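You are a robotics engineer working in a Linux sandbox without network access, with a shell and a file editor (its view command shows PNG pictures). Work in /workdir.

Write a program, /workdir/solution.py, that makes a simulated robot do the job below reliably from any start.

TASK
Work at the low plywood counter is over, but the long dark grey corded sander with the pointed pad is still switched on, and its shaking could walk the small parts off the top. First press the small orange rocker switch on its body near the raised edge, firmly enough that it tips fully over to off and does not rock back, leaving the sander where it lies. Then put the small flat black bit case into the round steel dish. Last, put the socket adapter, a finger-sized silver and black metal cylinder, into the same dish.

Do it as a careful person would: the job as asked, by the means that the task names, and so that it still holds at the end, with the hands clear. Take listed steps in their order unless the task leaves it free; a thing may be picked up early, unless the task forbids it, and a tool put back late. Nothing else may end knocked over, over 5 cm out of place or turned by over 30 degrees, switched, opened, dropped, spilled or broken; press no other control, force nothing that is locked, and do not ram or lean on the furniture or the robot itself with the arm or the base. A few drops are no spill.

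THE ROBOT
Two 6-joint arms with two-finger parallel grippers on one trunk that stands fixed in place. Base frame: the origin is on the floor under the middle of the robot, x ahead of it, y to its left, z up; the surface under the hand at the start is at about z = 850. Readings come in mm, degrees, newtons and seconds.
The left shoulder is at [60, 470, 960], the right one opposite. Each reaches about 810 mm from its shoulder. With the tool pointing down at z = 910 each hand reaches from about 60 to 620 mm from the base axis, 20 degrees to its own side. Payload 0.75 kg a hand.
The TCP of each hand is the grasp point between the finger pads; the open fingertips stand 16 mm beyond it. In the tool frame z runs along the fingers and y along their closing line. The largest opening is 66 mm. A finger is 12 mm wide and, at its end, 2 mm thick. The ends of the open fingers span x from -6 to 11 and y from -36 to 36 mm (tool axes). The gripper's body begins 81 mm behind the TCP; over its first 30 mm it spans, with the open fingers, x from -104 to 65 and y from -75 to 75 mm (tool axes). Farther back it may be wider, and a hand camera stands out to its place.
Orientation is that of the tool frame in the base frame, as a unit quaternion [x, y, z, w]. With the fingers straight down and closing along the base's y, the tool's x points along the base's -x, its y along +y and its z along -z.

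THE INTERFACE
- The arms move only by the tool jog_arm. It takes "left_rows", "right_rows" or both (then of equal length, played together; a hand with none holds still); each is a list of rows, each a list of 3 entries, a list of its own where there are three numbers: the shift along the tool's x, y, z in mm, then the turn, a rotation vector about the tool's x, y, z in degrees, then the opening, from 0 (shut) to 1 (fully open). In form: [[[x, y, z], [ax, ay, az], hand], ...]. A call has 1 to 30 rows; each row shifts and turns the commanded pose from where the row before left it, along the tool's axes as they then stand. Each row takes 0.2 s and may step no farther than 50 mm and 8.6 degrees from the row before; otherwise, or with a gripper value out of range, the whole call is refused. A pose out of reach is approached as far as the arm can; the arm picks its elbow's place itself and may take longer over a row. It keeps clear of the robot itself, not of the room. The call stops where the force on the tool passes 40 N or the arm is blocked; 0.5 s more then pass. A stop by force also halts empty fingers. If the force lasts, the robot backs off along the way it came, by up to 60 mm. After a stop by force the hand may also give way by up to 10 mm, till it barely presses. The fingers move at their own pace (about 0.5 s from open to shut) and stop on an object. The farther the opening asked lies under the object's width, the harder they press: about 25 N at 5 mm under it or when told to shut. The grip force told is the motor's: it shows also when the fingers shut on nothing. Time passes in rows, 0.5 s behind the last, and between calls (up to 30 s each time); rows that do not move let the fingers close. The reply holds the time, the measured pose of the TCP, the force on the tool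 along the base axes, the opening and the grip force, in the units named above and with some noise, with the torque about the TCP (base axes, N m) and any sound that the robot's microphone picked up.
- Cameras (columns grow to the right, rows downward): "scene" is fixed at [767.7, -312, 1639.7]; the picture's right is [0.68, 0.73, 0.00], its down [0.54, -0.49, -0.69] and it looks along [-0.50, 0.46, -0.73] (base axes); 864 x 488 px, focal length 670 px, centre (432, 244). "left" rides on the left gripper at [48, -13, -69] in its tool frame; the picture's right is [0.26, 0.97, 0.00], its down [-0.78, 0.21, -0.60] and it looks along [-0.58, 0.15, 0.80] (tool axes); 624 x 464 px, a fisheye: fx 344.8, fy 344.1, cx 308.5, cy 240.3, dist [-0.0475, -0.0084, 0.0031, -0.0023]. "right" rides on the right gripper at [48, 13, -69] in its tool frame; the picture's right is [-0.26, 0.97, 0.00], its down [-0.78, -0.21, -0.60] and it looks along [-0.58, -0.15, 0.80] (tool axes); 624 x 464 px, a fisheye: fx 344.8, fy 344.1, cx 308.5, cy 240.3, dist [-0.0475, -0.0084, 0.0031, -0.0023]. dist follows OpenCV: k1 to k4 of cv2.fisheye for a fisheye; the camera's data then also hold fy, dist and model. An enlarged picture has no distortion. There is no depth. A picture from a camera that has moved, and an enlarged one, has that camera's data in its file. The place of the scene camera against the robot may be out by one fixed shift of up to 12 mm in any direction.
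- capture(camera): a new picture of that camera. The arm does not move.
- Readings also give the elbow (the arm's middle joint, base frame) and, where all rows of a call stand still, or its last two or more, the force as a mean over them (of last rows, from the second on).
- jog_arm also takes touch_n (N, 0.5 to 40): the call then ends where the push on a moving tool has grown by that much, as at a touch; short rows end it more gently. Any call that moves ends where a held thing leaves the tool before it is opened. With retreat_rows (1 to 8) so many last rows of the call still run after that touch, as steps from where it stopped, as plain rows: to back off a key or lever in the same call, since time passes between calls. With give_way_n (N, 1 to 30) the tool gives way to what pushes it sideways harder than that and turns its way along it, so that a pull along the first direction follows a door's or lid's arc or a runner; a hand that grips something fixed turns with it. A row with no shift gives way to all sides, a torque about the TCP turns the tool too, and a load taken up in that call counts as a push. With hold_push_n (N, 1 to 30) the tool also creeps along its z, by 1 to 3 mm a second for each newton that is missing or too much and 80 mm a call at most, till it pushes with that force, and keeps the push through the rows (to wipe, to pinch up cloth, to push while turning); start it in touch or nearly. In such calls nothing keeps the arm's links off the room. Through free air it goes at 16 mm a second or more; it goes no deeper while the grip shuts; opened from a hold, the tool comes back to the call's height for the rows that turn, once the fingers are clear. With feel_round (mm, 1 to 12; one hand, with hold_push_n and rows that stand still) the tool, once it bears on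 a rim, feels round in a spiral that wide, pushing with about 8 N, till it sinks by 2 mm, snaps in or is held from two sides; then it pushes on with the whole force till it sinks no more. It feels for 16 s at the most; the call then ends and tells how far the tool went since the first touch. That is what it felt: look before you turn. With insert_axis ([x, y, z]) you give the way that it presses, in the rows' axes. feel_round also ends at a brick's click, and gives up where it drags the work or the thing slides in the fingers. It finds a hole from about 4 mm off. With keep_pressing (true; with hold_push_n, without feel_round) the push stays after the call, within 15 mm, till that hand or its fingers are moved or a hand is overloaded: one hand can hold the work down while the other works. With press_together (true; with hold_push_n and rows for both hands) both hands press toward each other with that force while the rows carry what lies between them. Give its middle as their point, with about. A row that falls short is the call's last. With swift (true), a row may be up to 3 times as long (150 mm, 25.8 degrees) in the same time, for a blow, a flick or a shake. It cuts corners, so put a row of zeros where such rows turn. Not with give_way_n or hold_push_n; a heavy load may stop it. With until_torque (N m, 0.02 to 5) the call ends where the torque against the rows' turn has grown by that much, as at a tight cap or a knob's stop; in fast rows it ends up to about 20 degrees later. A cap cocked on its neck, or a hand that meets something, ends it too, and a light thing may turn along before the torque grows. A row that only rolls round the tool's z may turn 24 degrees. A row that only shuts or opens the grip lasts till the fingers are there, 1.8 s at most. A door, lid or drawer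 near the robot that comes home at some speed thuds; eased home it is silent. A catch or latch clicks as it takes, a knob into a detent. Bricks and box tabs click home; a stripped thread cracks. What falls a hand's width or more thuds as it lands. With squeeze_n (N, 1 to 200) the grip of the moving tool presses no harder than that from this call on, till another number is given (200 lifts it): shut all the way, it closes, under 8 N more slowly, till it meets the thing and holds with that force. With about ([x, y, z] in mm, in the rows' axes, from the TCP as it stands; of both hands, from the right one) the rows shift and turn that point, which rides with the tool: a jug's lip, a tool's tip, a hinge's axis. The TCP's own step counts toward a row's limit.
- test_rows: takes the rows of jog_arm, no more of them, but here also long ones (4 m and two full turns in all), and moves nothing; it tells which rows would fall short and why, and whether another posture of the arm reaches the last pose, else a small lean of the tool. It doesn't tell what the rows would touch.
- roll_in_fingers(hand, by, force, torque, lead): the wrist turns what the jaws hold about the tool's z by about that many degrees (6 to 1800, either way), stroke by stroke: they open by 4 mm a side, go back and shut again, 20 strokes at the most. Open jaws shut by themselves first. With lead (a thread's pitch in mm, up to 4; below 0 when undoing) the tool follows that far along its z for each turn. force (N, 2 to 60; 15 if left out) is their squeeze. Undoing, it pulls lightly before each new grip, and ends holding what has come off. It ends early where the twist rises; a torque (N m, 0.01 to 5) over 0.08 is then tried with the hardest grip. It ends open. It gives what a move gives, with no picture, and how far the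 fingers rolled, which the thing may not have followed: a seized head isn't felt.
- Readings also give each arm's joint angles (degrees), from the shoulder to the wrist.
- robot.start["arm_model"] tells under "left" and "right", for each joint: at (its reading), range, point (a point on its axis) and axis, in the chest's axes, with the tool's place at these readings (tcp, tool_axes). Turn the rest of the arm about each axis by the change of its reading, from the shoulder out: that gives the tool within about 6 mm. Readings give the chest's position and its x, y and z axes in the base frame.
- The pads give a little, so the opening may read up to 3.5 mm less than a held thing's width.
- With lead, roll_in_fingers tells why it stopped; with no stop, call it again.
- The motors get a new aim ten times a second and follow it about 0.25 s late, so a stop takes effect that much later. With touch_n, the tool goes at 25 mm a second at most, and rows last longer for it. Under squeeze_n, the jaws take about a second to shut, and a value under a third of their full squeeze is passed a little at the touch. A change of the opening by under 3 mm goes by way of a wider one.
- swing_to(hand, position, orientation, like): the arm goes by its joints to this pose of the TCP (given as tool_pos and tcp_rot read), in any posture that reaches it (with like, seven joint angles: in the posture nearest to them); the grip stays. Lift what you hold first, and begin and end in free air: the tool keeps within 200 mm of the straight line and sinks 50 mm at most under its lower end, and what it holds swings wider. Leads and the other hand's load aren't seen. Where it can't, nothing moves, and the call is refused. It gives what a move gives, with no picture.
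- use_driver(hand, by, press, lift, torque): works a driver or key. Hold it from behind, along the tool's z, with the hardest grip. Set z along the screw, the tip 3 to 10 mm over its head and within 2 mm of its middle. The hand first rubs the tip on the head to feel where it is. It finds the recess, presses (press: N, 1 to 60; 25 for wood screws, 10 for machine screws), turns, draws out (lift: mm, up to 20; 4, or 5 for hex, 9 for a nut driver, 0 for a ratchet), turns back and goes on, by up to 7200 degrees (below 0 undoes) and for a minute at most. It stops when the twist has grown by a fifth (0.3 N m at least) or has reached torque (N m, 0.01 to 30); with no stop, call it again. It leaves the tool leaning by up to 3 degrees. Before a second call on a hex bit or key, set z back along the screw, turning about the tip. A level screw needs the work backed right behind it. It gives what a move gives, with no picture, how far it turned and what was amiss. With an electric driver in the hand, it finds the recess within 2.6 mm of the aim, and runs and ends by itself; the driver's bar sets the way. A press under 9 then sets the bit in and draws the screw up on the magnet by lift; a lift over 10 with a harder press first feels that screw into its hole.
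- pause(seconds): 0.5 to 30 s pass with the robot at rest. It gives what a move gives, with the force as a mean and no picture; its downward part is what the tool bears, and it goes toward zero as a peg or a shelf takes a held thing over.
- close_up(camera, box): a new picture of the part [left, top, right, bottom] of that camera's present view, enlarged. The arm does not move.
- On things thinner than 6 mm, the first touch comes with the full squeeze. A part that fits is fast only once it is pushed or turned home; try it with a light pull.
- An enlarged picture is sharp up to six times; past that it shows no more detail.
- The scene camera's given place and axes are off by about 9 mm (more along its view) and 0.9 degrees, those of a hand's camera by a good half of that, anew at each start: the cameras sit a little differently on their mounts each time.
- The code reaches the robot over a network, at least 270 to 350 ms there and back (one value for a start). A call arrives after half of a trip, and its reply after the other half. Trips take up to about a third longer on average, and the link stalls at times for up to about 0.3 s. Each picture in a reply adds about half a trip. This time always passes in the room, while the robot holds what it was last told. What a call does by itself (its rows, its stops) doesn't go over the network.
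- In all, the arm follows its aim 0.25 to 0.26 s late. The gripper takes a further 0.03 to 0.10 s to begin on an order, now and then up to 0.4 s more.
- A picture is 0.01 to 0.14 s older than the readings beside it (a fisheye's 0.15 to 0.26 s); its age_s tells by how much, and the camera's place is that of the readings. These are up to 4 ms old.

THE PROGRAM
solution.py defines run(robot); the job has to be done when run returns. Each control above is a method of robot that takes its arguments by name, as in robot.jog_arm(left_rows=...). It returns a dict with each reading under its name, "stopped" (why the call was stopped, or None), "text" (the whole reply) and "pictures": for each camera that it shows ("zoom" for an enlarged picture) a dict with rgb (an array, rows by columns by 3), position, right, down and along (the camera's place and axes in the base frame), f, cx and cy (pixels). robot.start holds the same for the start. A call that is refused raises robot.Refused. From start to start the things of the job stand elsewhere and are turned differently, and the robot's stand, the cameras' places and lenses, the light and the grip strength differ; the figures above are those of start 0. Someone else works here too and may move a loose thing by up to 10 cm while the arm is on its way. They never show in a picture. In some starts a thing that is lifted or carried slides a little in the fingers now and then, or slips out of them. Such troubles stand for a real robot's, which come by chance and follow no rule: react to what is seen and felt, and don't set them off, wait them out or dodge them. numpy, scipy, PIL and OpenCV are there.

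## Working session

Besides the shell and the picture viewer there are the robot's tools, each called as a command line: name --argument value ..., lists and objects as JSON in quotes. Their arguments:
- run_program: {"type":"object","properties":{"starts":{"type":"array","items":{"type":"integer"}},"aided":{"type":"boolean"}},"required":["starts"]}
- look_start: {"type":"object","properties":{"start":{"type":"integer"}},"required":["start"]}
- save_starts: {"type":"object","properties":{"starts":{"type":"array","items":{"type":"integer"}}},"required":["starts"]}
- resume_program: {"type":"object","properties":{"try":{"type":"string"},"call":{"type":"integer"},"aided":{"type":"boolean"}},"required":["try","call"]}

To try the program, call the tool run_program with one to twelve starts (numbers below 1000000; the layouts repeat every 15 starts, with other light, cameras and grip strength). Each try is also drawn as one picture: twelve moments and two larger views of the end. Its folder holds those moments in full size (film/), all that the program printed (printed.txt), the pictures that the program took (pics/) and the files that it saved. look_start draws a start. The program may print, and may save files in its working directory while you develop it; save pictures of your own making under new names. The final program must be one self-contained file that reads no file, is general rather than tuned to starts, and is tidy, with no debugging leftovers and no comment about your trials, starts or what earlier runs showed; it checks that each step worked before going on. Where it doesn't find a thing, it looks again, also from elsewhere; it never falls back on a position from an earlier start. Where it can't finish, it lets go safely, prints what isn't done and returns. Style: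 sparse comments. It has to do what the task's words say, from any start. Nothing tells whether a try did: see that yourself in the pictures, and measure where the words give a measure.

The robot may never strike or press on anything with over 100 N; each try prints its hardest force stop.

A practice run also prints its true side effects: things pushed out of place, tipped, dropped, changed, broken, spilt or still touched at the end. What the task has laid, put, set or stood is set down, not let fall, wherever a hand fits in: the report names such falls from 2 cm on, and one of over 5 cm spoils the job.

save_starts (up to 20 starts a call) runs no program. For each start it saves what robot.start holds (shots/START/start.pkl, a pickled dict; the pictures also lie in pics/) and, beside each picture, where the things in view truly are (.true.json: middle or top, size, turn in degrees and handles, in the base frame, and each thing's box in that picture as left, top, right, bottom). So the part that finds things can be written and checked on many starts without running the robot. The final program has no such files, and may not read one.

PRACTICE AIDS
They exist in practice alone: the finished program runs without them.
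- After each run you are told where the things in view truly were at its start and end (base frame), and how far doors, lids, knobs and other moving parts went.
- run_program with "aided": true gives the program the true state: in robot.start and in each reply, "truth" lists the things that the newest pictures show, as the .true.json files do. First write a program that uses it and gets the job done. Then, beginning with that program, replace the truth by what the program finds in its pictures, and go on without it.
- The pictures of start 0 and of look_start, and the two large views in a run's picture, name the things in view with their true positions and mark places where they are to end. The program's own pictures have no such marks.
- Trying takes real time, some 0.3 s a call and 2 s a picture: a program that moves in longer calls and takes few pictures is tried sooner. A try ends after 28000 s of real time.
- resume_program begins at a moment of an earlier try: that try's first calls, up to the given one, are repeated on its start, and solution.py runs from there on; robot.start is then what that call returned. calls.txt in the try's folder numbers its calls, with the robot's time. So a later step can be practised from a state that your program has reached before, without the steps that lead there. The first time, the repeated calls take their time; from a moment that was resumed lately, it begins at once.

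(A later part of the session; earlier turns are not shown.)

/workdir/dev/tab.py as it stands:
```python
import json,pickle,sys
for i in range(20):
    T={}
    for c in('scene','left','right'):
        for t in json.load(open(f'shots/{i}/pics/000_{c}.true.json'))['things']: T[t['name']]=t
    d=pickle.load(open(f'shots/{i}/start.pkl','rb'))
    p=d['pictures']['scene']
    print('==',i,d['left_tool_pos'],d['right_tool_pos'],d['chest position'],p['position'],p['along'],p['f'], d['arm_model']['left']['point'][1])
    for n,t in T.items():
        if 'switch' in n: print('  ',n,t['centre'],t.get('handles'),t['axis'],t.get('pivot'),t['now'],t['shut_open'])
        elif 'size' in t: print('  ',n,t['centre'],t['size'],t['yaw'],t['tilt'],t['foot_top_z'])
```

```bash
cd /workdir; cat src/b_things.py; cat dev/base.py; cat dev/e1.py; cat dev/bund.py
```

```text
# ---------------------------------------------------------------- the things

@dataclass(eq=False)
class Thing:
    name: str
    parts: list             # convex shapes about its middle, x along its length
    length: float
    width: float
    height: float
    alike: int              # it looks the same after this turn
    colours: list           # (colour, from x, to x, least share)

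    def lying(self, xy, yaw=0.0):
        return Pose(np.array([xy[0], xy[1], TABLE + self.height / 2]), turn(UP * yaw))


CASE = Thing("bit case", [block((89.8, 39.3, 15), 3.2)], 90, 40, 16, 180,
             [("charcoal", -38, 38, 0.95)])
ADAPTER = Thing("socket adapter",
                [rod(16, (-37.5, 10), (-36, 11), (0.5, 11), (2.5, 9)),
                 rod(16, (2.5, 8.6), (36, 8.6), (37.5, 7.2))], 75, 22, 22, 360,
                [("charcoal", 8, 33, 0.45), ("chrome", -33, -4, 0.25)])
DISH = Thing("dish", [rod(48, (21, 75))[:, ::-1]], 150, 150, 42, 1,
             [("solid", -50, 50, 0.8)])
SANDER = Thing("sander",
               [rod(16, (-150, 24.5), (-145, 28.5), (-78, 34), (0, 31.5)),
                rod(16, (0, 31), (48, 35), (89, 27.5), (94, 22.5)),
                rod(16, (90, 21), (114, 21)),
                np.array([[x, y, z] for x, y in ((150, 0), (77, 35), (77, -35))
                          for z in (-32.0, -25.0)])], 300, 70, 67, 360,
               [("charcoal", -130, 80, 0.65)])
DISH_FLOOR = 3.0

ROCKER_PIVOT = np.array([-5.0, 22.0, 8.5])
ROCKER_ON, ROCKER_OFF = 41.0, 11.0
ROCKER_EDGE = np.array([0.0, 19.5, 4.4])


def rocker(angle):
    return [(block((12.8, 30, 8.8), 3.0) + 7 * EY) @ turn(EX * angle).T]


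def slab(*levels):
    return np.array([[x, y, z] for z, xs, ys in levels for x in xs for y in ys], float)


FINGER = slab((16, (8.6, -1.3), (-0.1, 1.6)), (-34, (18.7, -19), (4.7, 23.1)))
KNUCKLE = slab((-34, (18.7, -19), (4.7, 23.1)), (-42, (27, -22), (5, 29)),
               (-62, (27, -30), (6, 31)), (-80, (20, -30), (4, 31)))
TIP = np.array([3.65, 0.0, 16.0])


def fingers(opening, pieces=(FINGER,)):
    return [(piece + EY * opening / 2) * [1, side, 1] for side in (1, -1) for piece in pieces]


def likeness(view, thing, pose):
    """0 to 1: how well the picture bears out the thing at this pose."""
    score = pose.match * min(1.0, pose.shown / 0.5)
    for colour, start, end, share in thing.colours:
        spots = np.mgrid[start:end:15j, -0.3:0.3:5j, 2:3].reshape(3, -1).T * [1, thing.width, 1]
        pixels = view.project(pose.place([spots])[0])
        visible = view.sample(view.hidden, pixels, 1.0) == 0
        coloured = view.sample(getattr(view, colour), pixels) > 0.5
        score *= min(1.0, coloured[visible].sum() / max(visible.sum(), 10) / share) ** 2
    return score


def candidates(view, thing, low, high, count):
    """The likeliest poses on the counter between two corners, by matching the silhouette."""
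    cell = max(2.5, thing.length / 50)
    middle = (np.array(low) + high) / 2
    level = np.vstack(thing.lying(middle).place(thing.parts))[:, 2].mean()
    grid = np.moveaxis(np.mgrid[low[0]:high[0]:cell, low[1]:high[1]:cell], 0, 2)
    pixels = view.project(np.dstack([grid, np.full(grid.shape[:2], level)]))
    plan = view.sample((2 * view.solid - 1) * (1 - view.hidden), pixels)
    half = int((thing.length / 2 + 45) / cell)
    yaws = np.arange(0, thing.alike, 6 if thing.length > 200 else 12)
    scores = []
    for yaw in yaws:
        shape = np.zeros((2 * half + 1,) * 2, np.uint8)
        for part in thing.lying(middle, yaw).place(thing.parts):
            ray = part - view.eye
            flat = (view.eye + ray * (level - view.eye[2]) / ray[:, 2:])[:, :2] - middle
            corners = np.clip(flat[:, ::-1] / cell + half, -999, 999).round().astype(np.int32)
            cv2.fillConvexPoly(shape, cv2.convexHull(corners), 1)
        gap = cv2.distanceTransform(1 - shape, cv2.DIST_L2, 3)
        core, ring = cv2.erode(shape, np.ones((3, 3), np.uint8)), (gap > 1) & (gap < 5)
        kernel = (core / max(core.sum(), 1) - ring / max(ring.sum(), 1)).astype(np.float32)
        scores.append(cv2.filter2D(plan, -1, kernel, borderType=cv2.BORDER_CONSTANT))
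    best, which = np.max(scores, 0), np.argmax(scores, 0)
    found = []
    while len(found) < count and best.max() > 0.6:
        at = np.unravel_index(best.argmax(), best.shape)
        found.append(thing.lying(grid[at], yaws[which[at]]))
        best[norm(grid - grid[at], axis=2) < thing.length / 2] = 0
    return found


def refine(view, thing, guess, either_end=False):
    """Fit the thing from a rough pose; the result's match is its likeness."""
    fine = max(1.5, 2 * norm(guess.pos - view.eye) / view.f, thing.length / 100)
    reaches = np.geomspace(max(0.3 * min(thing.width, 60), 8), fine, 7)
    tilt = 4 if view.fisheye else 1
    poses = []
    for flip in (0, 180) if either_end and thing.alike == 360 else (0,):
        start = Pose(guess.pos, guess.rot @ turn(UP * flip))
        pose = fit(view, thing.parts, start, [*reaches, fine], 20, (tilt, tilt, 20))
        pose.match = likeness(view, thing, pose) * (abs(pose.pos[2] - guess.pos[2]) < 45)
        poses.append(pose)
    return max(poses, key=lambda p: p.match)


def search(view, thing, near=None, radius=130):
    """Fitted poses of the thing in this picture, the best first."""
    if near is None:
        low, high = (120, -480), (720, 560)
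    else:
        low, high = (near[:2] + sign * (radius + thing.length / 2) for sign in (-1, 1))
    poses = [refine(view, thing, guess, True) for guess in candidates(view, thing, low, high, 4)]
    return sorted(poses, key=lambda p: -p.match)
import numpy as np, pickle, cv2
from scipy.spatial.transform import Rotation as Rot
np.set_printoptions(precision=1,suppress=True,linewidth=200)
class Rec:
    def __init__(s,robot):
        s.r=robot; s.start=robot.start; s.Refused=robot.Refused; s.log=[('start',{},robot.start)]
    def __getattr__(s,n):
        f=getattr(s.r,n)
        def g(**k):
            o=f(**k); s.log.append((n,k,o)); return o
        return g
    def save(s): pickle.dump(s.log,open('log.pkl','wb'))
def axes(p):
    M=np.array([p['right'],p['down'],p['along']],float).T
    u,_,vt=np.linalg.svd(M); return u@vt
def proj(p,X):
    c=(np.atleast_2d(X)-p['position'])@axes(p)
    if p.get('model')=='fisheye':
        r=np.hypot(c[:,0],c[:,1])+1e-9; th=np.arctan2(r,c[:,2]); k=p['dist']
        d=th*(1+k[0]*th**2+k[1]*th**4+k[2]*th**6+k[3]*th**8)
        return np.c_[p['cx']+p['f']*d*c[:,0]/r,p['cy']+p['fy']*d*c[:,1]/r]
    return np.c_[p['cx']+p['f']*c[:,0]/c[:,2],p['cy']+p['f']*c[:,1]/c[:,2]]
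def down(yaw=0,lean=0,az=0):
    a=np.radians(az)
    return (Rot.from_rotvec(np.radians(lean)*np.array([np.sin(a),-np.cos(a),0]))*Rot.from_euler('z',yaw,degrees=True)).as_matrix()@np.diag([-1.,1,-1])
class Arm:
    def __init__(s,robot,h):
        s.r=robot; s.h=h; s.read(robot.start); s.pc=s.p.copy(); s.Rc=s.R.copy(); s.g=s.w/66
    def read(s,o):
        s.o=o; s.p=np.array(o[s.h+'_tool_pos']); s.R=Rot.from_quat(o[s.h+'_tcp_rot']).as_matrix(); s.F=np.array(o[s.h+'_force']); s.w=o[s.h+'_grip_width']
    def cmd(s,p,R=None,g=None,step=25,still=0,**k):
        R=s.Rc if R is None else R; p=np.array(p,float)
        if g is not None: s.g=g
        rv=Rot.from_matrix(s.Rc.T@R).as_rotvec(degrees=True); d=p-s.pc
        n=min(30-still,max(1,int(np.ceil(max(np.linalg.norm(d)/step,np.linalg.norm(rv)/6)))))
        rows=[];Rc=s.Rc
        for i in range(n):
            rows.append([list(Rc.T@d/n),list(rv/n),s.g]); Rc=Rc@Rot.from_rotvec(rv/n,degrees=True).as_matrix()
        rows+=[[[0,0,0],[0,0,0],s.g]]*still
        o=s.r.jog_arm(**{s.h+'_rows':rows},**k); s.read(o); s.pc=p; s.Rc=R
        ex=[l for l in o['text'].split('\n') if not l.startswith(('t:','left_','right_','chest','left joints','right joints'))]
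        print(len(s.r.log)-1,s.h,'cmd',p,'at',s.p,'e',s.p-p,'er',Rot.from_matrix(s.R@R.T).as_rotvec(degrees=True),'F',s.F,'w',s.w,o['stopped'] or '',ex or '')
        return o
    def goto(s,p,R=None,n=2,**k):
        p=np.array(p,float); s.cmd(p,R,**k)
        for i in range(n-1): s.cmd(s.pc+p-s.p,still=2)
def zoom(robot,cam,pic,X,w):
    u=proj(pic,X)[0]; H,W=pic['rgb'].shape[:2]; h=w*(H/W if cam=='scene' else 1)
    u=np.clip(u,[w/2,h/2],[W-w/2-1,H-h/2-1])
    return robot.close_up(camera=cam,box=[int(u[0]-w/2),int(u[1]-h/2),int(u[0]+w/2),int(u[1]+h/2)])['pictures']['zoom']
def run(robot):
    r=Rec(robot)
    try: main(r)
    finally: r.save()
def main(r):
    T={t['name']:t for t in r.start['truth']}
    L=Arm(r,'left'); Rr=Arm(r,'right'); sc=r.start['pictures']['scene']
    sw=np.array(T['detail sander switch']['centre'])
    cap=lambda c:r.capture(camera=c)['pictures'][c]
    Rr.goto([330,-200,960],down(0),n=1)
    for g in (1,.6,.3,0):
        Rr.cmd(Rr.pc,g=g,still=2); p=cap('right')
        for s in ((-1,1) if g else (0,)):
            zoom(r,'right',p,Rr.p+Rr.R@[5,s*Rr.w/2,12],104)
    Rr.goto([330,-130,960],down(-40),n=1); zoom(r,'scene',sc,Rr.p+[0,0,50],288)
    Rr.goto([330,-130,960],down(-40,40,-40),n=1); zoom(r,'scene',sc,Rr.p+Rr.R@[0,0,-50],288);zoom(r,'scene',sc,Rr.p+Rr.R@[0,0,-10],144)
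    Rr.goto([330,-130,960],down(50,40,-40),n=1); zoom(r,'scene',sc,Rr.p+Rr.R@[0,0,-50],340);zoom(r,'scene',sc,Rr.p+Rr.R@[0,0,-10],144)
    Rr.goto([300,-250,1020],down(0),n=1,g=1)
    for p,R in [([480,220,1040],down(0)),([540,220,990],down(0)),([540,220,950],down(0)),([540,220,960],down(-45)),([540,220,960],down(-90)),([545,220,970],down(-90,30,-90)),([545,220,970],down(0,30,-90)),([520,220,970],down(60)),([520,220,970],down(120))]:
        L.goto(p,R); pic=cap('left'); zoom(r,'left',pic,sw,140)
    L.goto([400,250,1040],down(0),n=1)
    for p,R in [([344,142,1040],down(0)),([344,142,980],down(0)),([344,142,980],down(-60)),([300,142,980],down(-60))]:
        L.goto(p,R); pic=cap('left')
    L.goto([300,350,1040],down(0),n=1)
    for n in('bit case','socket adapter'):
        c=np.array(T[n]['centre']); y=(T[n]['yaw']+60)%180-60
        zoom(r,'scene',sc,c,144)
        for h in(120,70,40):
            Rr.goto(c+[0,0,h],down(y)); pic=cap('right'); zoom(r,'right',pic,c,300)
        Rr.goto(c+[0,0,120],n=1)
    zoom(r,'scene',sc,T['steel parts dish']['centre'],200)
    zoom(r,'scene',sc,T['detail sander']['centre'],300)
import sys; sys.path[:0]=['dev','src']
from a_vision import *; import pickle, json; from mont import mont
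from scipy.optimize import least_squares
from scipy.sparse import lil_matrix
np.set_printoptions(precision=2,suppress=True,linewidth=200)
FING=np.array([[x,y,z] for z,xs,ys in((16,(8.6,-1.3),(-.1,1.6)),(-34,(18.7,-19),(4.7,23.1))) for x in xs for y in ys])
ROOT=np.array([[x,y,z] for z,xs,ys in((-34,(18.7,-19),(4.7,23.1)),(-42,(27,-22),(5,29)),(-62,(27,-30),(6,31)),(-80,(20,-30),(4,31))) for x in xs for y in ys])
def fingers(w,P=(FING,)): return [(f+[0,w/2,0])*[1,s,1] for s in(1,-1) for f in P]
def views(run,off):
    out=[];last=None
    for i,(n,k,o) in enumerate(pickle.load(open(f'runs/{run}/log.pkl','rb'))):
        if 'right_tool_pos' in o: last=o
        for c,pic in o['pictures'].items():
            h=k.get('camera',c)
            if h=='scene': v=View(pic)
            else:
                P=np.array(last[h+'_tool_pos']);R=Rotation.from_quat(last[h+'_tcp_rot']).as_matrix()
                v=View(pic,-R@off[h]); v.tool=Pose(P,R); v.hide(v.tool.place(fingers(last[h+'_grip_width'],(FING,ROOT)))); v.q=last[h+'_joint angles']
            v.h=h; v.i=i; out.append(v)
    return out
def draw(v,parts,im=None,col=(0,255,0),step=None):
    if im is None: im=v.rgb[...,::-1].copy(); im[v.hidden>0,0]=120
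    d=norm(np.vstack(parts).mean(0)-v.eye)/v.f
    for u in v.project(outline(parts,v.eye,step or 5*d)[0]):
        if abs(u).max()<5000: cv2.circle(im,tuple((u*8).round().astype(int)),6,col,-1,cv2.LINE_AA,3)
    return im
def cone(parts,v,E):
    r=[]
    for p in parts:
        N=outline([p],v.eye,np.ptp(p,axis=0).max()/50)[1]; r.append(((E-v.eye)@N.T).max(1))
    return np.min(r,0)
def bundle(shape,q,sd,items,reach,inside=lambda v:v.solid,use=None,its=3,psd=(30,5)):
    q=np.array(q,float); q0=q.copy(); m=len(q); P=[p for v,p in items]
    for it in range(its):
        data=[]
        for (v,_),p in zip(items,P):
            parts=shape(q); X,N=outline(p.place(parts),v.eye,np.ptp(np.vstack(parts),axis=0).max()/80)
            o,w,vis=find_edges(v,inside(v),X,N,reach[it]); k=vis&(w>.5)
            if use: k&=use((X-p.pos)@p.rot)
            data.append((v,(X+N*o[:,None])[k]))
        def res(x):
            T=x[m:].reshape(-1,6); parts=shape(x[:m])
            return np.concatenate([cone(Pose(p.pos+t[:3],turn(t[3:])@p.rot).place(parts),v,E) for (v,E),p,t in zip(data,P,T)]+[(T/np.repeat(psd,3)).ravel()*.3,(x[:m]-q0)/sd*.3])
        n=sum(len(E) for _,E in data); S=lil_matrix((n+6*len(P)+m,m+6*len(P))); r=0; S[:,:m]=1
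        for j,(v,E) in enumerate(data): S[r:r+len(E),m+6*j:m+6+6*j]=1; r+=len(E); S[n+6*j:n+6*j+6,m+6*j:m+6+6*j]=1
        s=least_squares(res,np.r_[q,np.zeros(6*len(P))],loss='soft_l1',f_scale=reach[it]/10,jac_sparsity=S,max_nfev=25,x_scale='jac')
        q=s.x[:m]; P=[Pose(p.pos+t[:3],turn(t[3:])@p.rot) for p,t in zip(P,s.x[m:].reshape(-1,6))]
        print(q,np.median(abs(s.fun[:n])).round(3))
    return q,P
def truth(i):
    T={}
    for c in('scene','left','right'):
        for t in json.load(open(f'shots/{i}/pics/000_{c}.true.json'))['things']: T[t['name']]=t
    o={k:Pose(np.array(T[n]['centre']),turn(UP*T[n]['yaw'])) for k,n in(('case','bit case'),('adapter','socket adapter'),('dish','steel parts dish')) if n in T}
    if 'detail sander switch' in T: o['sander']=Pose(np.array(T['detail sander switch']['pivot'])-[22,5,9],turn(UP*-90))
    return o if len(o)==4 else truth((i+15)%60)
```

```bash
cd /workdir; python3 dev/tab.py; cat shots/0/pics/000_scene.true.json | head -c 5000; echo; cat runs/003_start0/printed.txt | head -70 | cut -c1-220
```

```text
== 0 [297.2, 193.3, 1135.8] [284.8, -54.3, 1086.5] [-0.1, -0.1, 959.9] [ 767.7 -312.  1639.7] [-0.5037  0.4648 -0.7282] 670.4 [60.0, 470.0, 0.0]
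   detail sander switch [531.0, 220.0, 899.0] [[534.0, 220.0, 903.0]] [0.0, -1.0, 0.0] [522.0, 220.0, 892.0] 30.0 [0.0, 30.0]
   bit case [383.0, -48.0, 858.0] [90.0, 40.0, 16.0] 164.0 0 [850.0, 866.0]
   steel parts dish [344.0, 142.0, 871.0] [150.0, 146.0, 42.0] 107.0 0 [850.0, 892.0]
   socket adapter [214.0, -97.0, 861.0] [75.0, 22.0, 22.0] -98.0 0 [850.0, 872.0]
   detail sander [500.0, 215.0, 883.0] [300.0, 70.0, 67.0] -90.0 0 [850.0, 917.0]
   digital level [495.0, -354.0, 875.0] [240.0, 32.0, 50.0] -90.0 0 [850.0, 900.0]
   laser measure [570.0, -304.0, 864.0] [120.0, 48.0, 28.0] -90.0 0 [850.0, 878.0]
== 1 [349.4, 230.3, 1087.9] [279.0, -75.9, 1087.4] [-0.1, 0.2, 959.8] [1134.4 -511.9 1681.5] [-0.6492  0.5024 -0.5711] 670.4 [60.0, 470.0, 0.0]
   detail sander switch [530.0, 220.0, 899.0] [[534.0, 220.0, 903.0]] [0.0, -1.0, 0.0] [522.0, 220.0, 892.0] 30.0 [0.0, 30.0]
   bit case [438.0, -104.0, 858.0] [90.0, 40.0, 16.0] 165.0 0 [850.0, 866.0]
   steel parts dish [275.0, 150.0, 871.0] [150.0, 146.0, 42.0] 172.0 0 [850.0, 892.0]
   socket adapter [285.0, -63.0, 861.0] [75.0, 22.0, 22.0] -90.0 0 [850.0, 872.0]
   detail sander [500.0, 215.0, 883.0] [300.0, 70.0, 67.0] -90.0 0 [850.0, 917.0]
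   digital level [495.0, -352.0, 875.0] [240.0, 32.0, 50.0] -90.0 0 [850.0, 900.0]
   laser measure [570.0, -302.0, 864.0] [120.0, 48.0, 28.0] -90.0 0 [850.0, 878.0]
== 2 [333.2, 252.8, 1087.8] [286.5, -45.8, 1086.7] [0.0, 0.1, 960.0] [ 921.5 -311.5 1433.7] [-0.6422  0.5434 -0.5406] 651.8 [60.0, 470.0, 0.0]
   detail sander switch [530.0, 270.0, 899.0] [[534.0, 270.0, 903.0]] [0.0, -1.0, 0.0] [522.0, 270.0, 892.0] 30.0 [0.0, 30.0]
   bit case [546.0, 58.0, 858.0] [90.0, 40.0, 16.0] -180.0 0 [850.0, 866.0]
   steel parts dish [337.0, 171.0, 871.0] [150.0, 146.0, 42.0] -40.0 0 [850.0, 892.0]
   socket adapter [406.0, -20.0, 861.0] [75.0, 22.0, 22.0] -15.0 0 [850.0, 872.0]
   detail sander [500.0, 265.0, 883.0] [300.0, 70.0, 67.0] -90.0 0 [850.0, 917.0]
   digital level [495.0, -311.0, 875.0] [240.0, 32.0, 50.0] -90.0 0 [850.0, 900.0]
   laser measure [570.0, -260.0, 864.0] [120.0, 48.0, 28.0] -90.0 0 [850.0, 878.0]
== 3 [295.1, 749.2, 1076.3] [279.3, -78.2, 1087.2] [-0.0, 0.0, 960.0] [ 105.1 1130.5 2051.2] [ 0.1461 -0.6258 -0.7662] 660.2 [60.0, 470.0, 0.0]
   detail sander switch [531.0, 270.0, 899.0] [[534.0, 270.0, 903.0]] [0.0, -1.0, 0.0] [522.0, 270.0, 892.0] 30.0 [0.0, 30.0]
   bit case [432.0, -183.0, 858.0] [90.0, 40.0, 16.0] -140.0 0 [850.0, 866.0]
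   steel parts dish [334.0, 129.0, 871.0] [150.0, 146.0, 42.0] 91.0 0 [850.0, 892.0]
   socket adapter [279.0, -204.0, 861.0] [75.0, 22.0, 22.0] 24.0 0 [850.0, 872.0]
   digital level [495.0, -404.0, 875.0] [240.0, 32.0, 50.0] -90.0 0 [850.0, 900.0]
== 4 [309.5, 171.8, 1087.9] [283.5, -60.3, 1086.7] [0.0, 0.0, 960.0] [ 700.1  326.2 1714.5] [-0.3773 -0.3671 -0.8502] 508.2 [60.0, 470.0, 0.0]
   detail sander switch [530.0, 220.0, 899.0] [[534.0, 220.0, 903.0]] [0.0, -1.0, 0.0] [522.0, 220.0, 892.0] 30.0 [0.0, 30.0]
   bit case [552.0, -104.0, 858.0] [90.0, 40.0, 16.0] -138.0 0 [850.0, 866.0]
   steel parts dish [350.0, 92.0, 871.0] [150.0, 146.0, 42.0] -155.0 0 [850.0, 892.0]
   socket adapter [320.0, -158.0, 861.0] [75.0, 22.0, 22.0] -75.0 0 [850.0, 872.0]
   detail sander [500.0, 215.0, 883.0] [300.0, 70.0, 67.0] -90.0 0 [850.0, 917.0]
== 5 [261.0, 127.0, 1111.1] [267.7, -112.0, 1087.3] [-0.1, 0.1, 960.2] [ 798.7  140.1 1730.3] [-0.5112 -0.1749 -0.8415] 522.3 [60.0, 470.0, 0.0]
   detail sander switch [531.0, 170.0, 899.0] [[534.0, 170.0, 903.0]] [0.0, -1.0, 0.0] [522.0, 170.0, 892.0] 30.0 [0.0, 30.0]
   bit case [440.0, -68.0, 858.0] [90.0, 40.0, 16.0] 24.0 0 [850.0, 866.0]
   steel parts dish [276.0, 43.0, 871.0] [150.0, 146.0, 42.0] -56.0 0 [850.0, 892.0]
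   socket adapter [219.0, -298.0, 861.0] [75.0, 22.0, 22.0] -118.0 0 [850.0, 872.0]
   detail sander [500.0, 165.0, 883.0] [300.0, 70.0, 67.0] -90.0 0 [850.0, 917.0]
== 6 [262.9, 325.8, 1174.9] [300.6, -470.0, 1158.4] [-0.2, 0.0, 959.9] [ 965.3  105.2 1699.4] [-0.6375 -0.1346 -0.7586] 631.8 [60.0, 470.0, 0.0]
   detail sander switch [530.0, 270.0, 899.0] [[534.0, 270.0, 903.0]] [0.0, -1.0, 0.0] [522.0, 270.0, 892.0] 30.0 [0.0, 30.0]
   bit case [452.0, 36.0, 858.0] [90.0, 40.0, 16.0] 127.0 0 [850.0, 866.0]
   steel parts dish [300.0, 329.0, 871.0] [150.0, 146.0, 42.0] 121.0 0 [850.0, 892.0]
   socket adapter [268.0, 115.0, 861.0] [75.0, 22.0, 22.0] -15.0 0 [850.0, 872.0]
   detail sander [500.0, 265.0, 883.0] [300.0, 70.0, 67.0] -90.0 0 [850.0, 917.0]
   digital level [495.0, -269.0, 875.0] [240.0, 32.0, 50.0] -90.0 0 [850.0, 900.0]
   pine cleat [520.0, -660.0, 869.0] [200.0, 70.0, 38.0] -90.0 0 [850.0, 888.0]
== 7 [359.9, 287.6, 1110.5] [278.2, -81.7, 1087.0] [-0.0, -0.2, 960.0] [ 935.2  401.3 1528.7] [-0.6373 -0.4141 -0.6499] 595.4 [60.0, 470.0, 0.0]
   detail sander switch [580.0, 220.0, 899.0] [[584.0, 220.0, 903.0]] [0.0, -1.0, 0.0] [572.0, 220.0, 892.0] 30.0 [0.0, 30.0]
   bit case [528.0, -136.0, 858.0] [90.0, 40.0, 16.0] 175.0 0 [850.0, 866.0]
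   steel parts dish [356.0, 193.0, 871.0] [150.0, 146.0, 42.0] -27.0 0 [850.0, 892.0]
   socket adapter [277.0, -40.0, 861.0] [75.0, 22.0, 22.0] -149.0 0 [850.0, 872.0]
   detail sander [550.0, 215.0, 883.0] [300.0, 70.0, 67.0] -90.0 0 [850.0, 917.0]
== 8 [316.9, 729.6, 1074.5] [276.1, -89.6, 1087.0] [-0.0, -0.0, 960.1] [ 606.3  766.1 1808.2] [-0.2376 -0.6738 -0.6997] 670.4 [60.0, 470.0, 0.0]
   detail sander switch [531.0, 170.0, 899.0] [[534.0, 170.0, 903.0]] [0.0, -1.0, 0.0] [522.0, 170.0, 892.0] 30.0 [0.0, 30.0]
   bit case [526.0, -60.0, 858.0] [90.0, 40.0, 16.0] -96.0 0 [850.0, 866.0]
   steel parts dish [306.0, 57.0, 871.0] [150.0, 146.0, 42.0] 63.0 0 [850.0, 892.0]
   socket adapter [346.0, -235.0, 861.0] [75.0, 22.0, 22.0] -24.0 0 [850.0, 872.0]
   detail sander [500.0, 165.0, 883.0] [300.0, 70.0, 67.0] -90.0 0 [850.0, 917.0]
== 9 [310.0, 736.4, 1075.1] [272.8, -98.9, 1087.1] [0.0, 0.1, 959.9] [ 888.5  516.9 1804.9] [-0.5987 -0.2505 -0.7608] 670.2 [60.0, 470.0, 0.0]
   detail sander switch [531.0, 220.0, 899.0] [[534.0, 220.0, 903.0]] [0.0, -1.0, 0.0] [522.0, 220.0, 892.0] 30.0 [0.0, 30.0]
   bit case [503.0, -132.0, 858.0] [90.0, 40.0, 16.0] 26.0 0 [850.0, 866.0]
   steel parts dish [348.0, 75.0, 871.0] [150.0, 146.0, 42.0] 78.0 0 [850.0, 892.0]
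   socket adapter [304.0, -228.0, 861.0] [75.0, 22.0, 22.0] -97.0 0 [850.0, 872.0]
   detail sander [500.0, 215.0, 883.0] [300.0, 70.0, 67.0] -90.0 0 [850.0, 917.0]
== 10 [326.0, 262.5, 1088.3] [284.8, -55.8, 1086.5] [0.1, 0.0, 960.1] [ 915.9  173.5 1616.8] [-0.6872 -0.0506 -0.7247] 582.5 [60.0, 470.0, 0.0]
   detail sander switch [530.0, 270.0, 899.0] [[534.0, 270.0, 903.0]] [0.0, -1.0, 0.0] [522.0, 270.0, 892.0] 30.0 [0.0, 30.0]
   bit case [529.0, 38.0, 858.0] [90.0, 40.0, 16.0] 102.0 0 [850.0, 866.0]
   steel parts dish [304.0, 185.0, 871.0] [150.0, 146.0, 42.0] 75.0 0 [850.0, 892.0]
   socket adapter [312.0, -57.0, 861.0] [75.0, 22.0, 22.0] -13.0 0 [850.0, 872.0]
   detail sander [500.0, 265.0, 883.0] [300.0, 70.0, 67.0] -90.0 0 [850.0, 917.0]
   digital level [495.0, -297.0, 875.0] [240.0, 32.0, 50.0] -90.0 0 [850.0, 900.0]
   laser measure [570.0, -247.0, 864.0] [120.0, 48.0, 28.0] -90.0 0 [850.0, 878.0]
== 11 [342.4, 701.8, 1076.2] [316.4, -158.4, 1087.5] [-0.0, -0.0, 959.9] [1032.7 -206.6 1613. ] [-0.6855  0.3185 -0.6547] 670.4 [60.0, 470.0, 0.0]
   detail sander switch [531.0, 170.0, 899.0] [[534.0, 170.0, 903.0]] [0.0, -1.0, 0.0] [522.0, 170.0, 892.0] 30.0 [0.0, 30.0]
   bit case [427.0, -191.0, 858.0] [90.0, 40.0, 16.0] 33.0 0 [850.0, 866.0]
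   steel parts dish [341.0, -11.0, 871.0] [150.0, 146.0, 42.0] 45.0 0 [850.0, 892.0]
   socket adapter [380.0, -282.0, 861.0] [75.0, 22.0, 22.0] -48.0 0 [850.0, 872.0]
   digital level [527.0, -450.0, 875.0] [240.0, 32.0, 50.0] -90.0 0 [850.0, 900.0]
   detail sander [500.0, 165.0, 883.0] [300.0, 70.0, 67.0] -90.0 0 [850.0, 917.0]
   laser measure [602.0, -400.0, 864.0] [120.0, 48.0, 28.0] -90.0 0 [850.0, 878.0]
== 12 [305.4, 734.8, 1087.6] [265.2, -118.4, 1087.8] [0.2, 0.2, 960.1] [ 963.8 -235.6 1593.3] [-0.6566  0.3651 -0.66  ] 658.2 [60.0, 470.0, 0.0]
   detail sander switch [531.0, 220.0, 899.0] [[534.0, 220.0, 903.0]] [0.0, -1.0, 0.0] [522.0, 220.0, 892.0] 30.0 [0.0, 30.0]
   bit case [401.0, -176.0, 858.0] [90.0, 40.0, 16.0] 21.0 0 [850.0, 866.0]
   steel parts dish [331.0, 93.0, 871.0] [150.0, 146.0, 42.0] -160.0 0 [850.0, 892.0]
   socket adapter [248.0, -189.0, 861.0] [75.0, 22.0, 22.0] 98.0 0 [850.0, 872.0]
== 13 [278.9, 762.0, 1076.2] [283.3, -61.2, 1086.3] [0.2, 0.0, 960.1] [1022.5  -89.1 1629.3] [-0.708   0.2773 -0.6495] 670.4 [60.0, 470.0, 0.0]
   detail sander switch [530.0, 270.0, 899.0] [[534.0, 270.0, 903.0]] [0.0, -1.0, 0.0] [522.0, 270.0, 892.0] 30.0 [0.0, 30.0]
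   bit case [384.0, -147.0, 858.0] [90.0, 40.0, 16.0] -147.0 0 [850.0, 866.0]
   steel parts dish [277.0, 158.0, 871.0] [150.0, 146.0, 42.0] 152.0 0 [850.0, 892.0]
   socket adapter [297.0, -165.0, 861.0] [75.0, 22.0, 22.0] -98.0 0 [850.0, 872.0]
   detail sander [500.0, 265.0, 883.0] [300.0, 70.0, 67.0] -90.0 0 [850.0, 917.0]
== 14 [247.0, 662.6, 1112.6] [272.1, -99.5, 1087.2] [0.0, 0.0, 959.9] [1137.  -121.9 1484.8] [-0.8145  0.266  -0.5156] 670.4 [60.0, 470.0, 0.0]
   detail sander switch [580.0, 170.0, 899.0] [[584.0, 170.0, 903.0]] [0.0, -1.0, 0.0] [572.0, 170.0, 892.0] 30.0 [0.0, 30.0]
   bit case [400.0, -208.0, 858.0] [90.0, 40.0, 16.0] 135.0 0 [850.0, 866.0]
   steel parts dish [372.0, 101.0, 871.0] [150.0, 146.0, 42.0] -160.0 0 [850.0, 892.0]
   socket adapter [456.0, -93.0, 861.0] [75.0, 22.0, 22.0] 39.0 0 [850.0, 872.0]
   detail sander [550.0, 165.0, 883.0] [300.0, 70.0, 67.0] -90.0 0 [850.0, 917.0]
== 15 [272.8, 768.1, 1098.0] [288.0, -34.2, 1085.9] [-0.0, -0.1, 959.8] [ 861.2  -73.7 1758.6] [-0.5642  0.2662 -0.7816] 670.4 [60.0, 470.0, 0.0]
   detail sander switch [530.0, 220.0, 899.0] [[534.0, 220.0, 903.0]] [0.0, -1.0, 0.0] [522.0, 220.0, 892.0] 30.0 [0.0, 30.0]
   bit case [383.0, -48.0, 858.0] [90.0, 40.0, 16.0] 164.0 0 [850.0, 866.0]
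   steel parts dish [344.0, 142.0, 871.0] [150.0, 146.0, 42.0] 107.0 0 [850.0, 892.0]
   socket adapter [214.0, -97.0, 861.0] [75.0, 22.0, 22.0] -98.0 0 [850.0, 872.0]
   detail sander [500.0, 215.0, 883.0] [300.0, 70.0, 67.0] -90.0 0 [850.0, 917.0]
   laser measure [570.0, -304.0, 864.0] [120.0, 48.0, 28.0] -90.0 0 [850.0, 878.0]
== 16 [310.9, 171.2, 1134.9] [284.5, -56.0, 1087.2] [0.0, 0.0, 959.9] [1174.  -392.7 1721.6] [-0.687   0.411  -0.5992] 670.4 [60.0, 470.0, 0.0]
   detail sander switch [530.0, 220.0, 899.0] [[534.0, 220.0, 903.0]] [0.0, -1.0, 0.0] [522.0, 220.0, 892.0] 30.0 [0.0, 30.0]
   bit case [438.0, -104.0, 858.0] [90.0, 40.0, 16.0] 165.0 0 [850.0, 866.0]
   steel parts dish [275.0, 150.0, 871.0] [150.0, 146.0, 42.0] 172.0 0 [850.0, 892.0]
   socket adapter [285.0, -63.0, 861.0] [75.0, 22.0, 22.0] -90.0 0 [850.0, 872.0]
   detail sander [500.0, 215.0, 883.0] [300.0, 70.0, 67.0] -90.0 0 [850.0, 917.0]
   digital level [495.0, -352.0, 875.0] [240.0, 32.0, 50.0] -90.0 0 [850.0, 900.0]
   laser measure [570.0, -302.0, 864.0] [120.0, 48.0, 28.0] -90.0 0 [850.0, 878.0]
== 17 [382.5, 282.0, 1087.9] [286.2, -49.5, 1086.6] [-0.1, 0.0, 959.9] [ 840.7 -257.3 1566.1] [-0.5418  0.4772 -0.6919] 636.0 [60.0, 470.0, 0.0]
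   detail sander switch [531.0, 270.0, 899.0] [[534.0, 270.0, 903.0]] [0.0, -1.0, 0.0] [522.0, 270.0, 892.0] 30.0 [0.0, 30.0]
   bit case [546.0, 58.0, 858.0] [90.0, 40.0, 16.0] -180.0 0 [850.0, 866.0]
   steel parts dish [337.0, 171.0, 871.0] [150.0, 146.0, 42.0] -40.0 0 [850.0, 892.0]
   socket adapter [406.0, -20.0, 861.0] [75.0, 22.0, 22.0] -15.0 0 [850.0, 872.0]
   detail sander [500.0, 265.0, 883.0] [300.0, 70.0, 67.0] -90.0 0 [850.0, 917.0]
   digital level [495.0, -311.0, 875.0] [240.0, 32.0, 50.0] -90.0 0 [850.0, 900.0]
   laser measure [570.0, -260.0, 864.0] [120.0, 48.0, 28.0] -90.0 0 [850.0, 878.0]
== 18 [294.9, 749.1, 1076.3] [279.1, -78.8, 1087.3] [0.0, 0.1, 960.1] [ 590.7 -304.3 1827.3] [-0.2653  0.3378 -0.9031] 588.0 [60.0, 470.0, 0.0]
   detail sander switch [531.0, 270.0, 899.0] [[534.0, 270.0, 903.0]] [0.0, -1.0, 0.0] [522.0, 270.0, 892.0] 30.0 [0.0, 30.0]
   bit case [432.0, -183.0, 858.0] [90.0, 40.0, 16.0] -140.0 0 [850.0, 866.0]
   steel parts dish [334.0, 129.0, 871.0] [150.0, 146.0, 42.0] 91.0 0 [850.0, 892.0]
   socket adapter [279.0, -204.0, 861.0] [75.0, 22.0, 22.0] 24.0 0 [850.0, 872.0]
   digital level [495.0, -404.0, 875.0] [240.0, 32.0, 50.0] -90.0 0 [850.0, 900.0]
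== 19 [312.5, 165.9, 1087.8] [277.5, -84.6, 1087.1] [0.1, 0.1, 959.9] [ 689.4  563.2 1545.1] [-0.3425 -0.6597 -0.6689] 633.6 [60.0, 470.0, 0.0]
   detail sander switch [531.0, 220.0, 899.0] [[534.0, 220.0, 903.0]] [0.0, -1.0, 0.0] [522.0, 220.0, 892.0] 30.0 [0.0, 30.0]
   bit case [552.0, -104.0, 858.0] [90.0, 40.0, 16.0] -138.0 0 [850.0, 866.0]
   steel parts dish [350.0, 92.0, 871.0] [150.0, 146.0, 42.0] -155.0 0 [850.0, 892.0]
   socket adapter [320.0, -158.0, 861.0] [75.0, 22.0, 22.0] -75.0 0 [850.0, 872.0]
   detail sander [500.0, 215.0, 883.0] [300.0, 70.0, 67.0] -90.0 0 [850.0, 917.0]
{"time_s": 0.0, "things": [{"name": "detail sander switch", "centre": [531.0, 220.0, 899.0], "handles": [[534.0, 220.0, 903.0]], "moves": "turns", "axis": [0.0, -1.0, 0.0], "pivot": [522.0, 220.0, 892.0], "now": 30.0, "shut_open": [0.0, 30.0], "box": [599, 324, 612, 332]}, {"name": "bit case", "centre": [383.0, -48.0, 858.0], "size": [90.0, 40.0, 16.0], "yaw": 164.0, "tilt": 0, "foot_top_z": [850.0, 866.0], "box": [356, 360, 408, 426]}, {"name": "steel parts dish", "centre": [344.0, 142.0, 871.0], "size": [150.0, 146.0, 42.0], "yaw": 107.0, "tilt": 0, "foot_top_z": [850.0, 892.0], "box": [413, 245, 517, 332]}, {"name": "socket adapter", "centre": [214.0, -97.0, 861.0], "size": [75.0, 22.0, 22.0], "yaw": -98.0, "tilt": 0, "foot_top_z": [850.0, 872.0], "box": [251, 315, 305, 351]}, {"name": "detail sander", "centre": [500.0, 215.0, 883.0], "size": [300.0, 70.0, 67.0], "yaw": -90.0, "tilt": 0, "foot_top_z": [850.0, 917.0], "box": [506, 251, 666, 400]}, {"name": "laser measure power button", "centre": [570.0, -266.0, 884.0], "moves": "slides", "axis": [0.0, 0.0, -1.0], "now": -0.0, "shut_open": [0.0, 4.0]}, {"name": "laser measure measure button", "centre": [570.0, -290.0, 884.0], "moves":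 "slides", "axis": [0.0, 0.0, -1.0], "now": -0.0, "shut_open": [0.0, 4.0]}, {"name": "digital level", "centre": [495.0, -354.0, 875.0], "size": [240.0, 32.0, 50.0], "yaw": -90.0, "tilt": 0, "foot_top_z": [850.0, 900.0]}, {"name": "laser measure", "centre": [570.0, -304.0, 864.0], "size": [120.0, 48.0, 28.0], "yaw": -90.0, "tilt": 0, "foot_top_z": [850.0, 878.0]}]}
1 right cmd [ 330. -200.  960.] at [ 330.5 -198.6  954.5] e [ 0.5  1.4 -5.5] er [-0.2  0.9 -0.1] F [11.6 12.7  0.3] w 66.0  
2 right cmd [ 330. -200.  960.] at [ 330.6 -199.1  954.6] e [ 0.6  0.9 -5.4] er [-0.2  1.   0. ] F [ 8.1  8.1 -2.5] w 66.0  
6 right cmd [ 330. -200.  960.] at [ 330.7 -199.6  954.8] e [ 0.7  0.4 -5.2] er [-0.2  1.  -0.1] F [11.3 11.4  0.5] w 40.0  
10 right cmd [ 330. -200.  960.] at [ 330.4 -199.9  954.9] e [ 0.4  0.1 -5.1] er [-0.2  1.  -0.1] F [ 9.3 10.   1.3] w 20.0  
14 right cmd [ 330. -200.  960.] at [ 330.2 -200.6  954.8] e [ 0.2 -0.6 -5.2] er [-0.2  1.  -0.1] F [ 8.   7.8 -1.6] w 0.0  
17 right cmd [ 330. -130.  960.] at [ 329.  -131.3  963.7] e [-1.  -1.3  3.7] er [0.5 0.1 0.3] F [-10.7 -13.5  -5.4] w 0.0  
19 right cmd [ 330. -130.  960.] at [ 329.2 -131.3  963.9] e [-0.8 -1.3  3.9] er [0.8 0.5 0.2] F [ -4.4 -14.7  -0.8] w 0.0  
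22 right cmd [ 330. -130.  960.] at [ 329.  -130.8  963. ] e [-1.  -0.8  3. ] er [ 0.9 -0.1 -0.2] F [-4.4 -9.8 -1.9] w 0.0  
25 right cmd [ 300. -250. 1020.] at [ 300.8 -249.5 1016.5] e [ 0.8  0.5 -3.5] er [-0.3  0.6  0.7] F [11. 10.  4.] w 66.0  
26 left cmd [ 480.  220. 1040.] at [ 477.   221.6 1042.6] e [-3.   1.6  2.6] er [0.1 0.1 0.3] F [-22.1  13.1 -10.6] w 66.0  
27 left cmd [ 483.   218.4 1037.4] at [ 480.1  220.4 1039. ] e [-2.9  2.   1.6] er [0.2 0.3 0.3] F [-20.7  12.2  -9. ] w 66.0  
30 left cmd [540. 220. 990.] at [537.4 220.6 990.9] e [-2.6  0.6  0.9] er [-0.2  0.1  0.2] F [-29.2  14.8 -10.1] w 66.0  
31 left cmd [542.6 219.4 989.1] at [541.3 220.1 989.9] e [-1.3  0.7  0.8] er [-0.2  0.1  0.2] F [-30.4  15.2  -9.7] w 66.0  
34 left cmd [540. 220. 950.] at [540.4 221.2 937.3] e [  0.4   1.2 -12.7] er [0.3 1.3 0.3] F [ 23.  -11.9   3.4] w 66.0  
35 left cmd [539.6 218.8 962.7] at [538.3 221.2 945.9] e [ -1.3   2.4 -16.8] er [0.6 1.8 0.2] F [-8.6  3.9 -8.2] w 66.0  
38 left cmd [540. 220. 960.] at [539.9 220.2 950.9] e [-0.1  0.2 -9.1] er [0.3 1.3 0.2] F [16.6 -8.5  3.9] w 66.0  
39 left cmd [540.1 219.8 969.1] at [538.9 220.5 959.2] e [-1.2  0.7 -9.9] er [0.5 1.4 0.1] F [-15.3   8.1  -8.2] w 66.0  
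42 left cmd [540. 220. 960.] at [541.1 219.6 951.6] e [ 1.1 -0.4 -8.4] er [0.1 0.9 0.3] F [ 21.1 -10.7   5.9] w 66.0  
43 left cmd [538.9 220.4 968.4] at [538.5 220.9 952.8] e [ -0.4   0.5 -15.6] er [0.5 1.6 0.2] F [-7.3  4.  -8.4] w 66.0  
46 left cmd [545. 220. 970.] at [545.9 219.9 952.6] e [  0.9  -0.1 -17.4] er [ 0.6  1.9 -0.1] F [27.4 -9.3  1.2] w 66.0  
47 left cmd [544.1 220.1 987.4] at [542.2 219.4 966.1] e [ -1.9  -0.7 -21.3] er [ 0.2  2.5 -0.1] F [-2.   0.8 -9.5] w 66.0  
50 left cmd [545. 220. 970.] at [545.8 219.4 962.9] e [ 0.8 -0.6 -7.1] er [-0.1  0.7 -0.5] F [11.  -2.7  1.5] w 66.0  
51 left cmd [544.2 220.6 977.1] at [543.3 220.  962.4] e [ -0.9  -0.6 -14.7] er [ 0.1  1.7 -0.1] F [-4.3  2.  -7.8] w 66.0  
54 left cmd [520. 220. 970.] at [518.2 219.9 972.4] e [-1.8 -0.1  2.4] er [-0.2  0.1 -0.3] F [-23.1  13.6  -6.7] w 66.0  
55 left cmd [521.8 220.1 967.6] at [519.3 219.7 969.8] e [-2.5 -0.4  2.2] er [-0.2  0.3 -0.1] F [-13.3   7.3  -2.6] w 66.0  
58 left cmd [520. 220. 970.] at [519.7 219.7 969.9] e [-0.3 -0.3 -0.1] er [-0.2  0.4 -0.5] F [-6.2  3.5 -0.8] w 66.0  
59 left cmd [520.3 220.3 970.1] at [519.8 220.  969.8] e [-0.5 -0.3 -0.3] er [-0.1  0.2 -0.1] F [-1.6  0.7  0.3] w 66.0  
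62 left cmd [ 400.  250. 1040.] at [ 402.7  247.9 1031.7] e [ 2.7 -2.1 -8.3] er [0.5 1.1 0.5] F [ 17.4 -11.    3.9] w 66.0  
63 left cmd [ 344.  142. 1040.] at [ 341.7  144.9 1042. ] e [-2.3  2.9  2. ] er [0.  0.1 0. ] F [-12.3  15.1  -8.9] w 66.0  
64 left cmd [ 346.3  139.1 1038. ] at [ 343.6  141.9 1039.7] e [-2.7  2.8  1.7] er [0.1 0.1 0. ] F [-12.3  13.8  -6.8] w 66.0  
66 left cmd [344. 142. 980.] at [344.3 141.4 988.2] e [ 0.3 -0.6  8.2] er [-0.5 -0.5  0. ] F [ 1.3 -1.2  7. ] w 66.0  
67 left cmd [343.7 142.6 971.8] at [343.7 141.8 980.1] e [ 0.  -0.8  8.3] er [-0.6 -0.5  0. ] F [ 3.1 -2.8  6.5] w 66.0  
69 left cmd [344. 142. 980.] at [342.4 143.4 981.7] e [-1.6  1.4  1.7] er [0.1 0.1 0.1] F [-11.8  14.4  -6. ] w 66.0  
70 left cmd [345.6 140.6 978.3] at [343.  142.6 981.7] e [-2.6  2.   3.4] er [ 0.1  0.1 -0. ] F [-11.   12.8  -4. ] w 66.0  
72 left cmd [300. 142. 980.] at [301.6 140.5 971.7] e [ 1.6 -1.5 -8.3] er [ 1.2  0.9 -0. ] F [ 11.9 -15.6   3.6] w 66.0  
73 left cmd [298.4 143.5 988.3] at [298.6 143.5 976.6] e [  0.2   0.  -11.7] er [ 1.5  1.1 -0. ] F [ 4.2 -5.6 -6.1] w 66.0  
75 left cmd [ 300.  350. 1040.] at [ 301.   348.  1038.1] e [ 1.  -2.  -1.9] er [-0.1  0.3 -0.9] F [13.2 -6.4  3.9] w 66.0  
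77 right cmd [383. -48. 978.] at [384.1 -51.1 982.3] e [ 1.1 -3.1  4.3] er [ 0.5 -0.1  0.3] F [-17.2 -22.7  -8.2] w 66.0  
78 right cmd [381.9 -44.9 973.7] at [382.  -46.9 977.8] e [ 0.1 -2.   4.1] er [0.2 0.1 0.3] F [-15.4 -22.8  -6.2] w 66.0  
81 right cmd [383. -48. 928.] at [382.9 -46.8 929.2] e [-0.1  1.2  1.2] er [ 0.5 -0.1  0. ] F [6.8 9.5 4.7] w 66.0  
82 right cmd [383.1 -49.2 926.8] at [382.6 -47.9 925.3] e [-0.5  1.3 -1.5] er [0.4 0.1 0. ] F [ 8.1 11.5  4.9] w 66.0  
85 right cmd [383. -48. 898.] at [383.9 -46.7 906.9] e [0.9 1.3 8.9] er [ 1.  -0.4  0. ] F [3.  4.1 6.5] w 66.0  
86 right cmd [382.1 -49.3 889.1] at [382.4 -48.2 897.3] e [0.3 1.1 8.2] er [ 1.  -0.4  0. ] F [4.3 5.  5.1] w 66.0  
89 right cmd [383. -48. 978.] at [381.4 -48.1 969.6] e [-1.6 -0.1 -8.4] er [-0.5  0.6  0.1] F [ -8.4 -12.7  -7.5] w 66.0  
91 right cmd [214. -97. 981.] at [214.5 -95.5 975.1] e [ 0.5  1.5 -5.9] er [-0.9  0.4 -0.4] F [ 8.5 17.1  2.7] w 66.0  
92 right cmd [213.5 -98.5 986.9] at [213.6 -97.5 978. ] e [ 0.1  1.  -8.9] er [-1.   0.5 -0.2] F [ 3.6  8.2 -4.4] w 66.0  
95 right cmd [214. -97. 931.] at [214.5 -95.3 940.3] e [0.5 1.7 9.3] er [ 0.9 -0.4 -0.2] F [1.1 2.9 6.6] w 66.0  
96 right cmd [213.5 -98.7 921.7] at [213.7 -96.8 929.7] e [0.2 1.9 8. ] er [ 0.9 -0.4 -0.2] F [1.3 3.1 6.7] w 66.0  
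99 right cmd [214. -97. 901.] at [214.6 -94.7 909.7] e [0.6 2.3 8.7] er [ 0.9 -0.4 -0.1] F [1.1 3.5 6.5] w 66.0  
100 right cmd [213.4 -99.3 892.3] at [213.6 -97.1 900.9] e [0.2 2.2 8.6] er [ 0.9 -0.4 -0.1] F [0.8 1.7 6.3] w 66.0  
103 right cmd [214. -97. 981.] at [212.7 -99.6 969.2] e [ -1.3  -2.6 -11.8] er [-1.5  0.5 -0.1] F [ 0.8 -1.8 -9.4] w 66.0  
```

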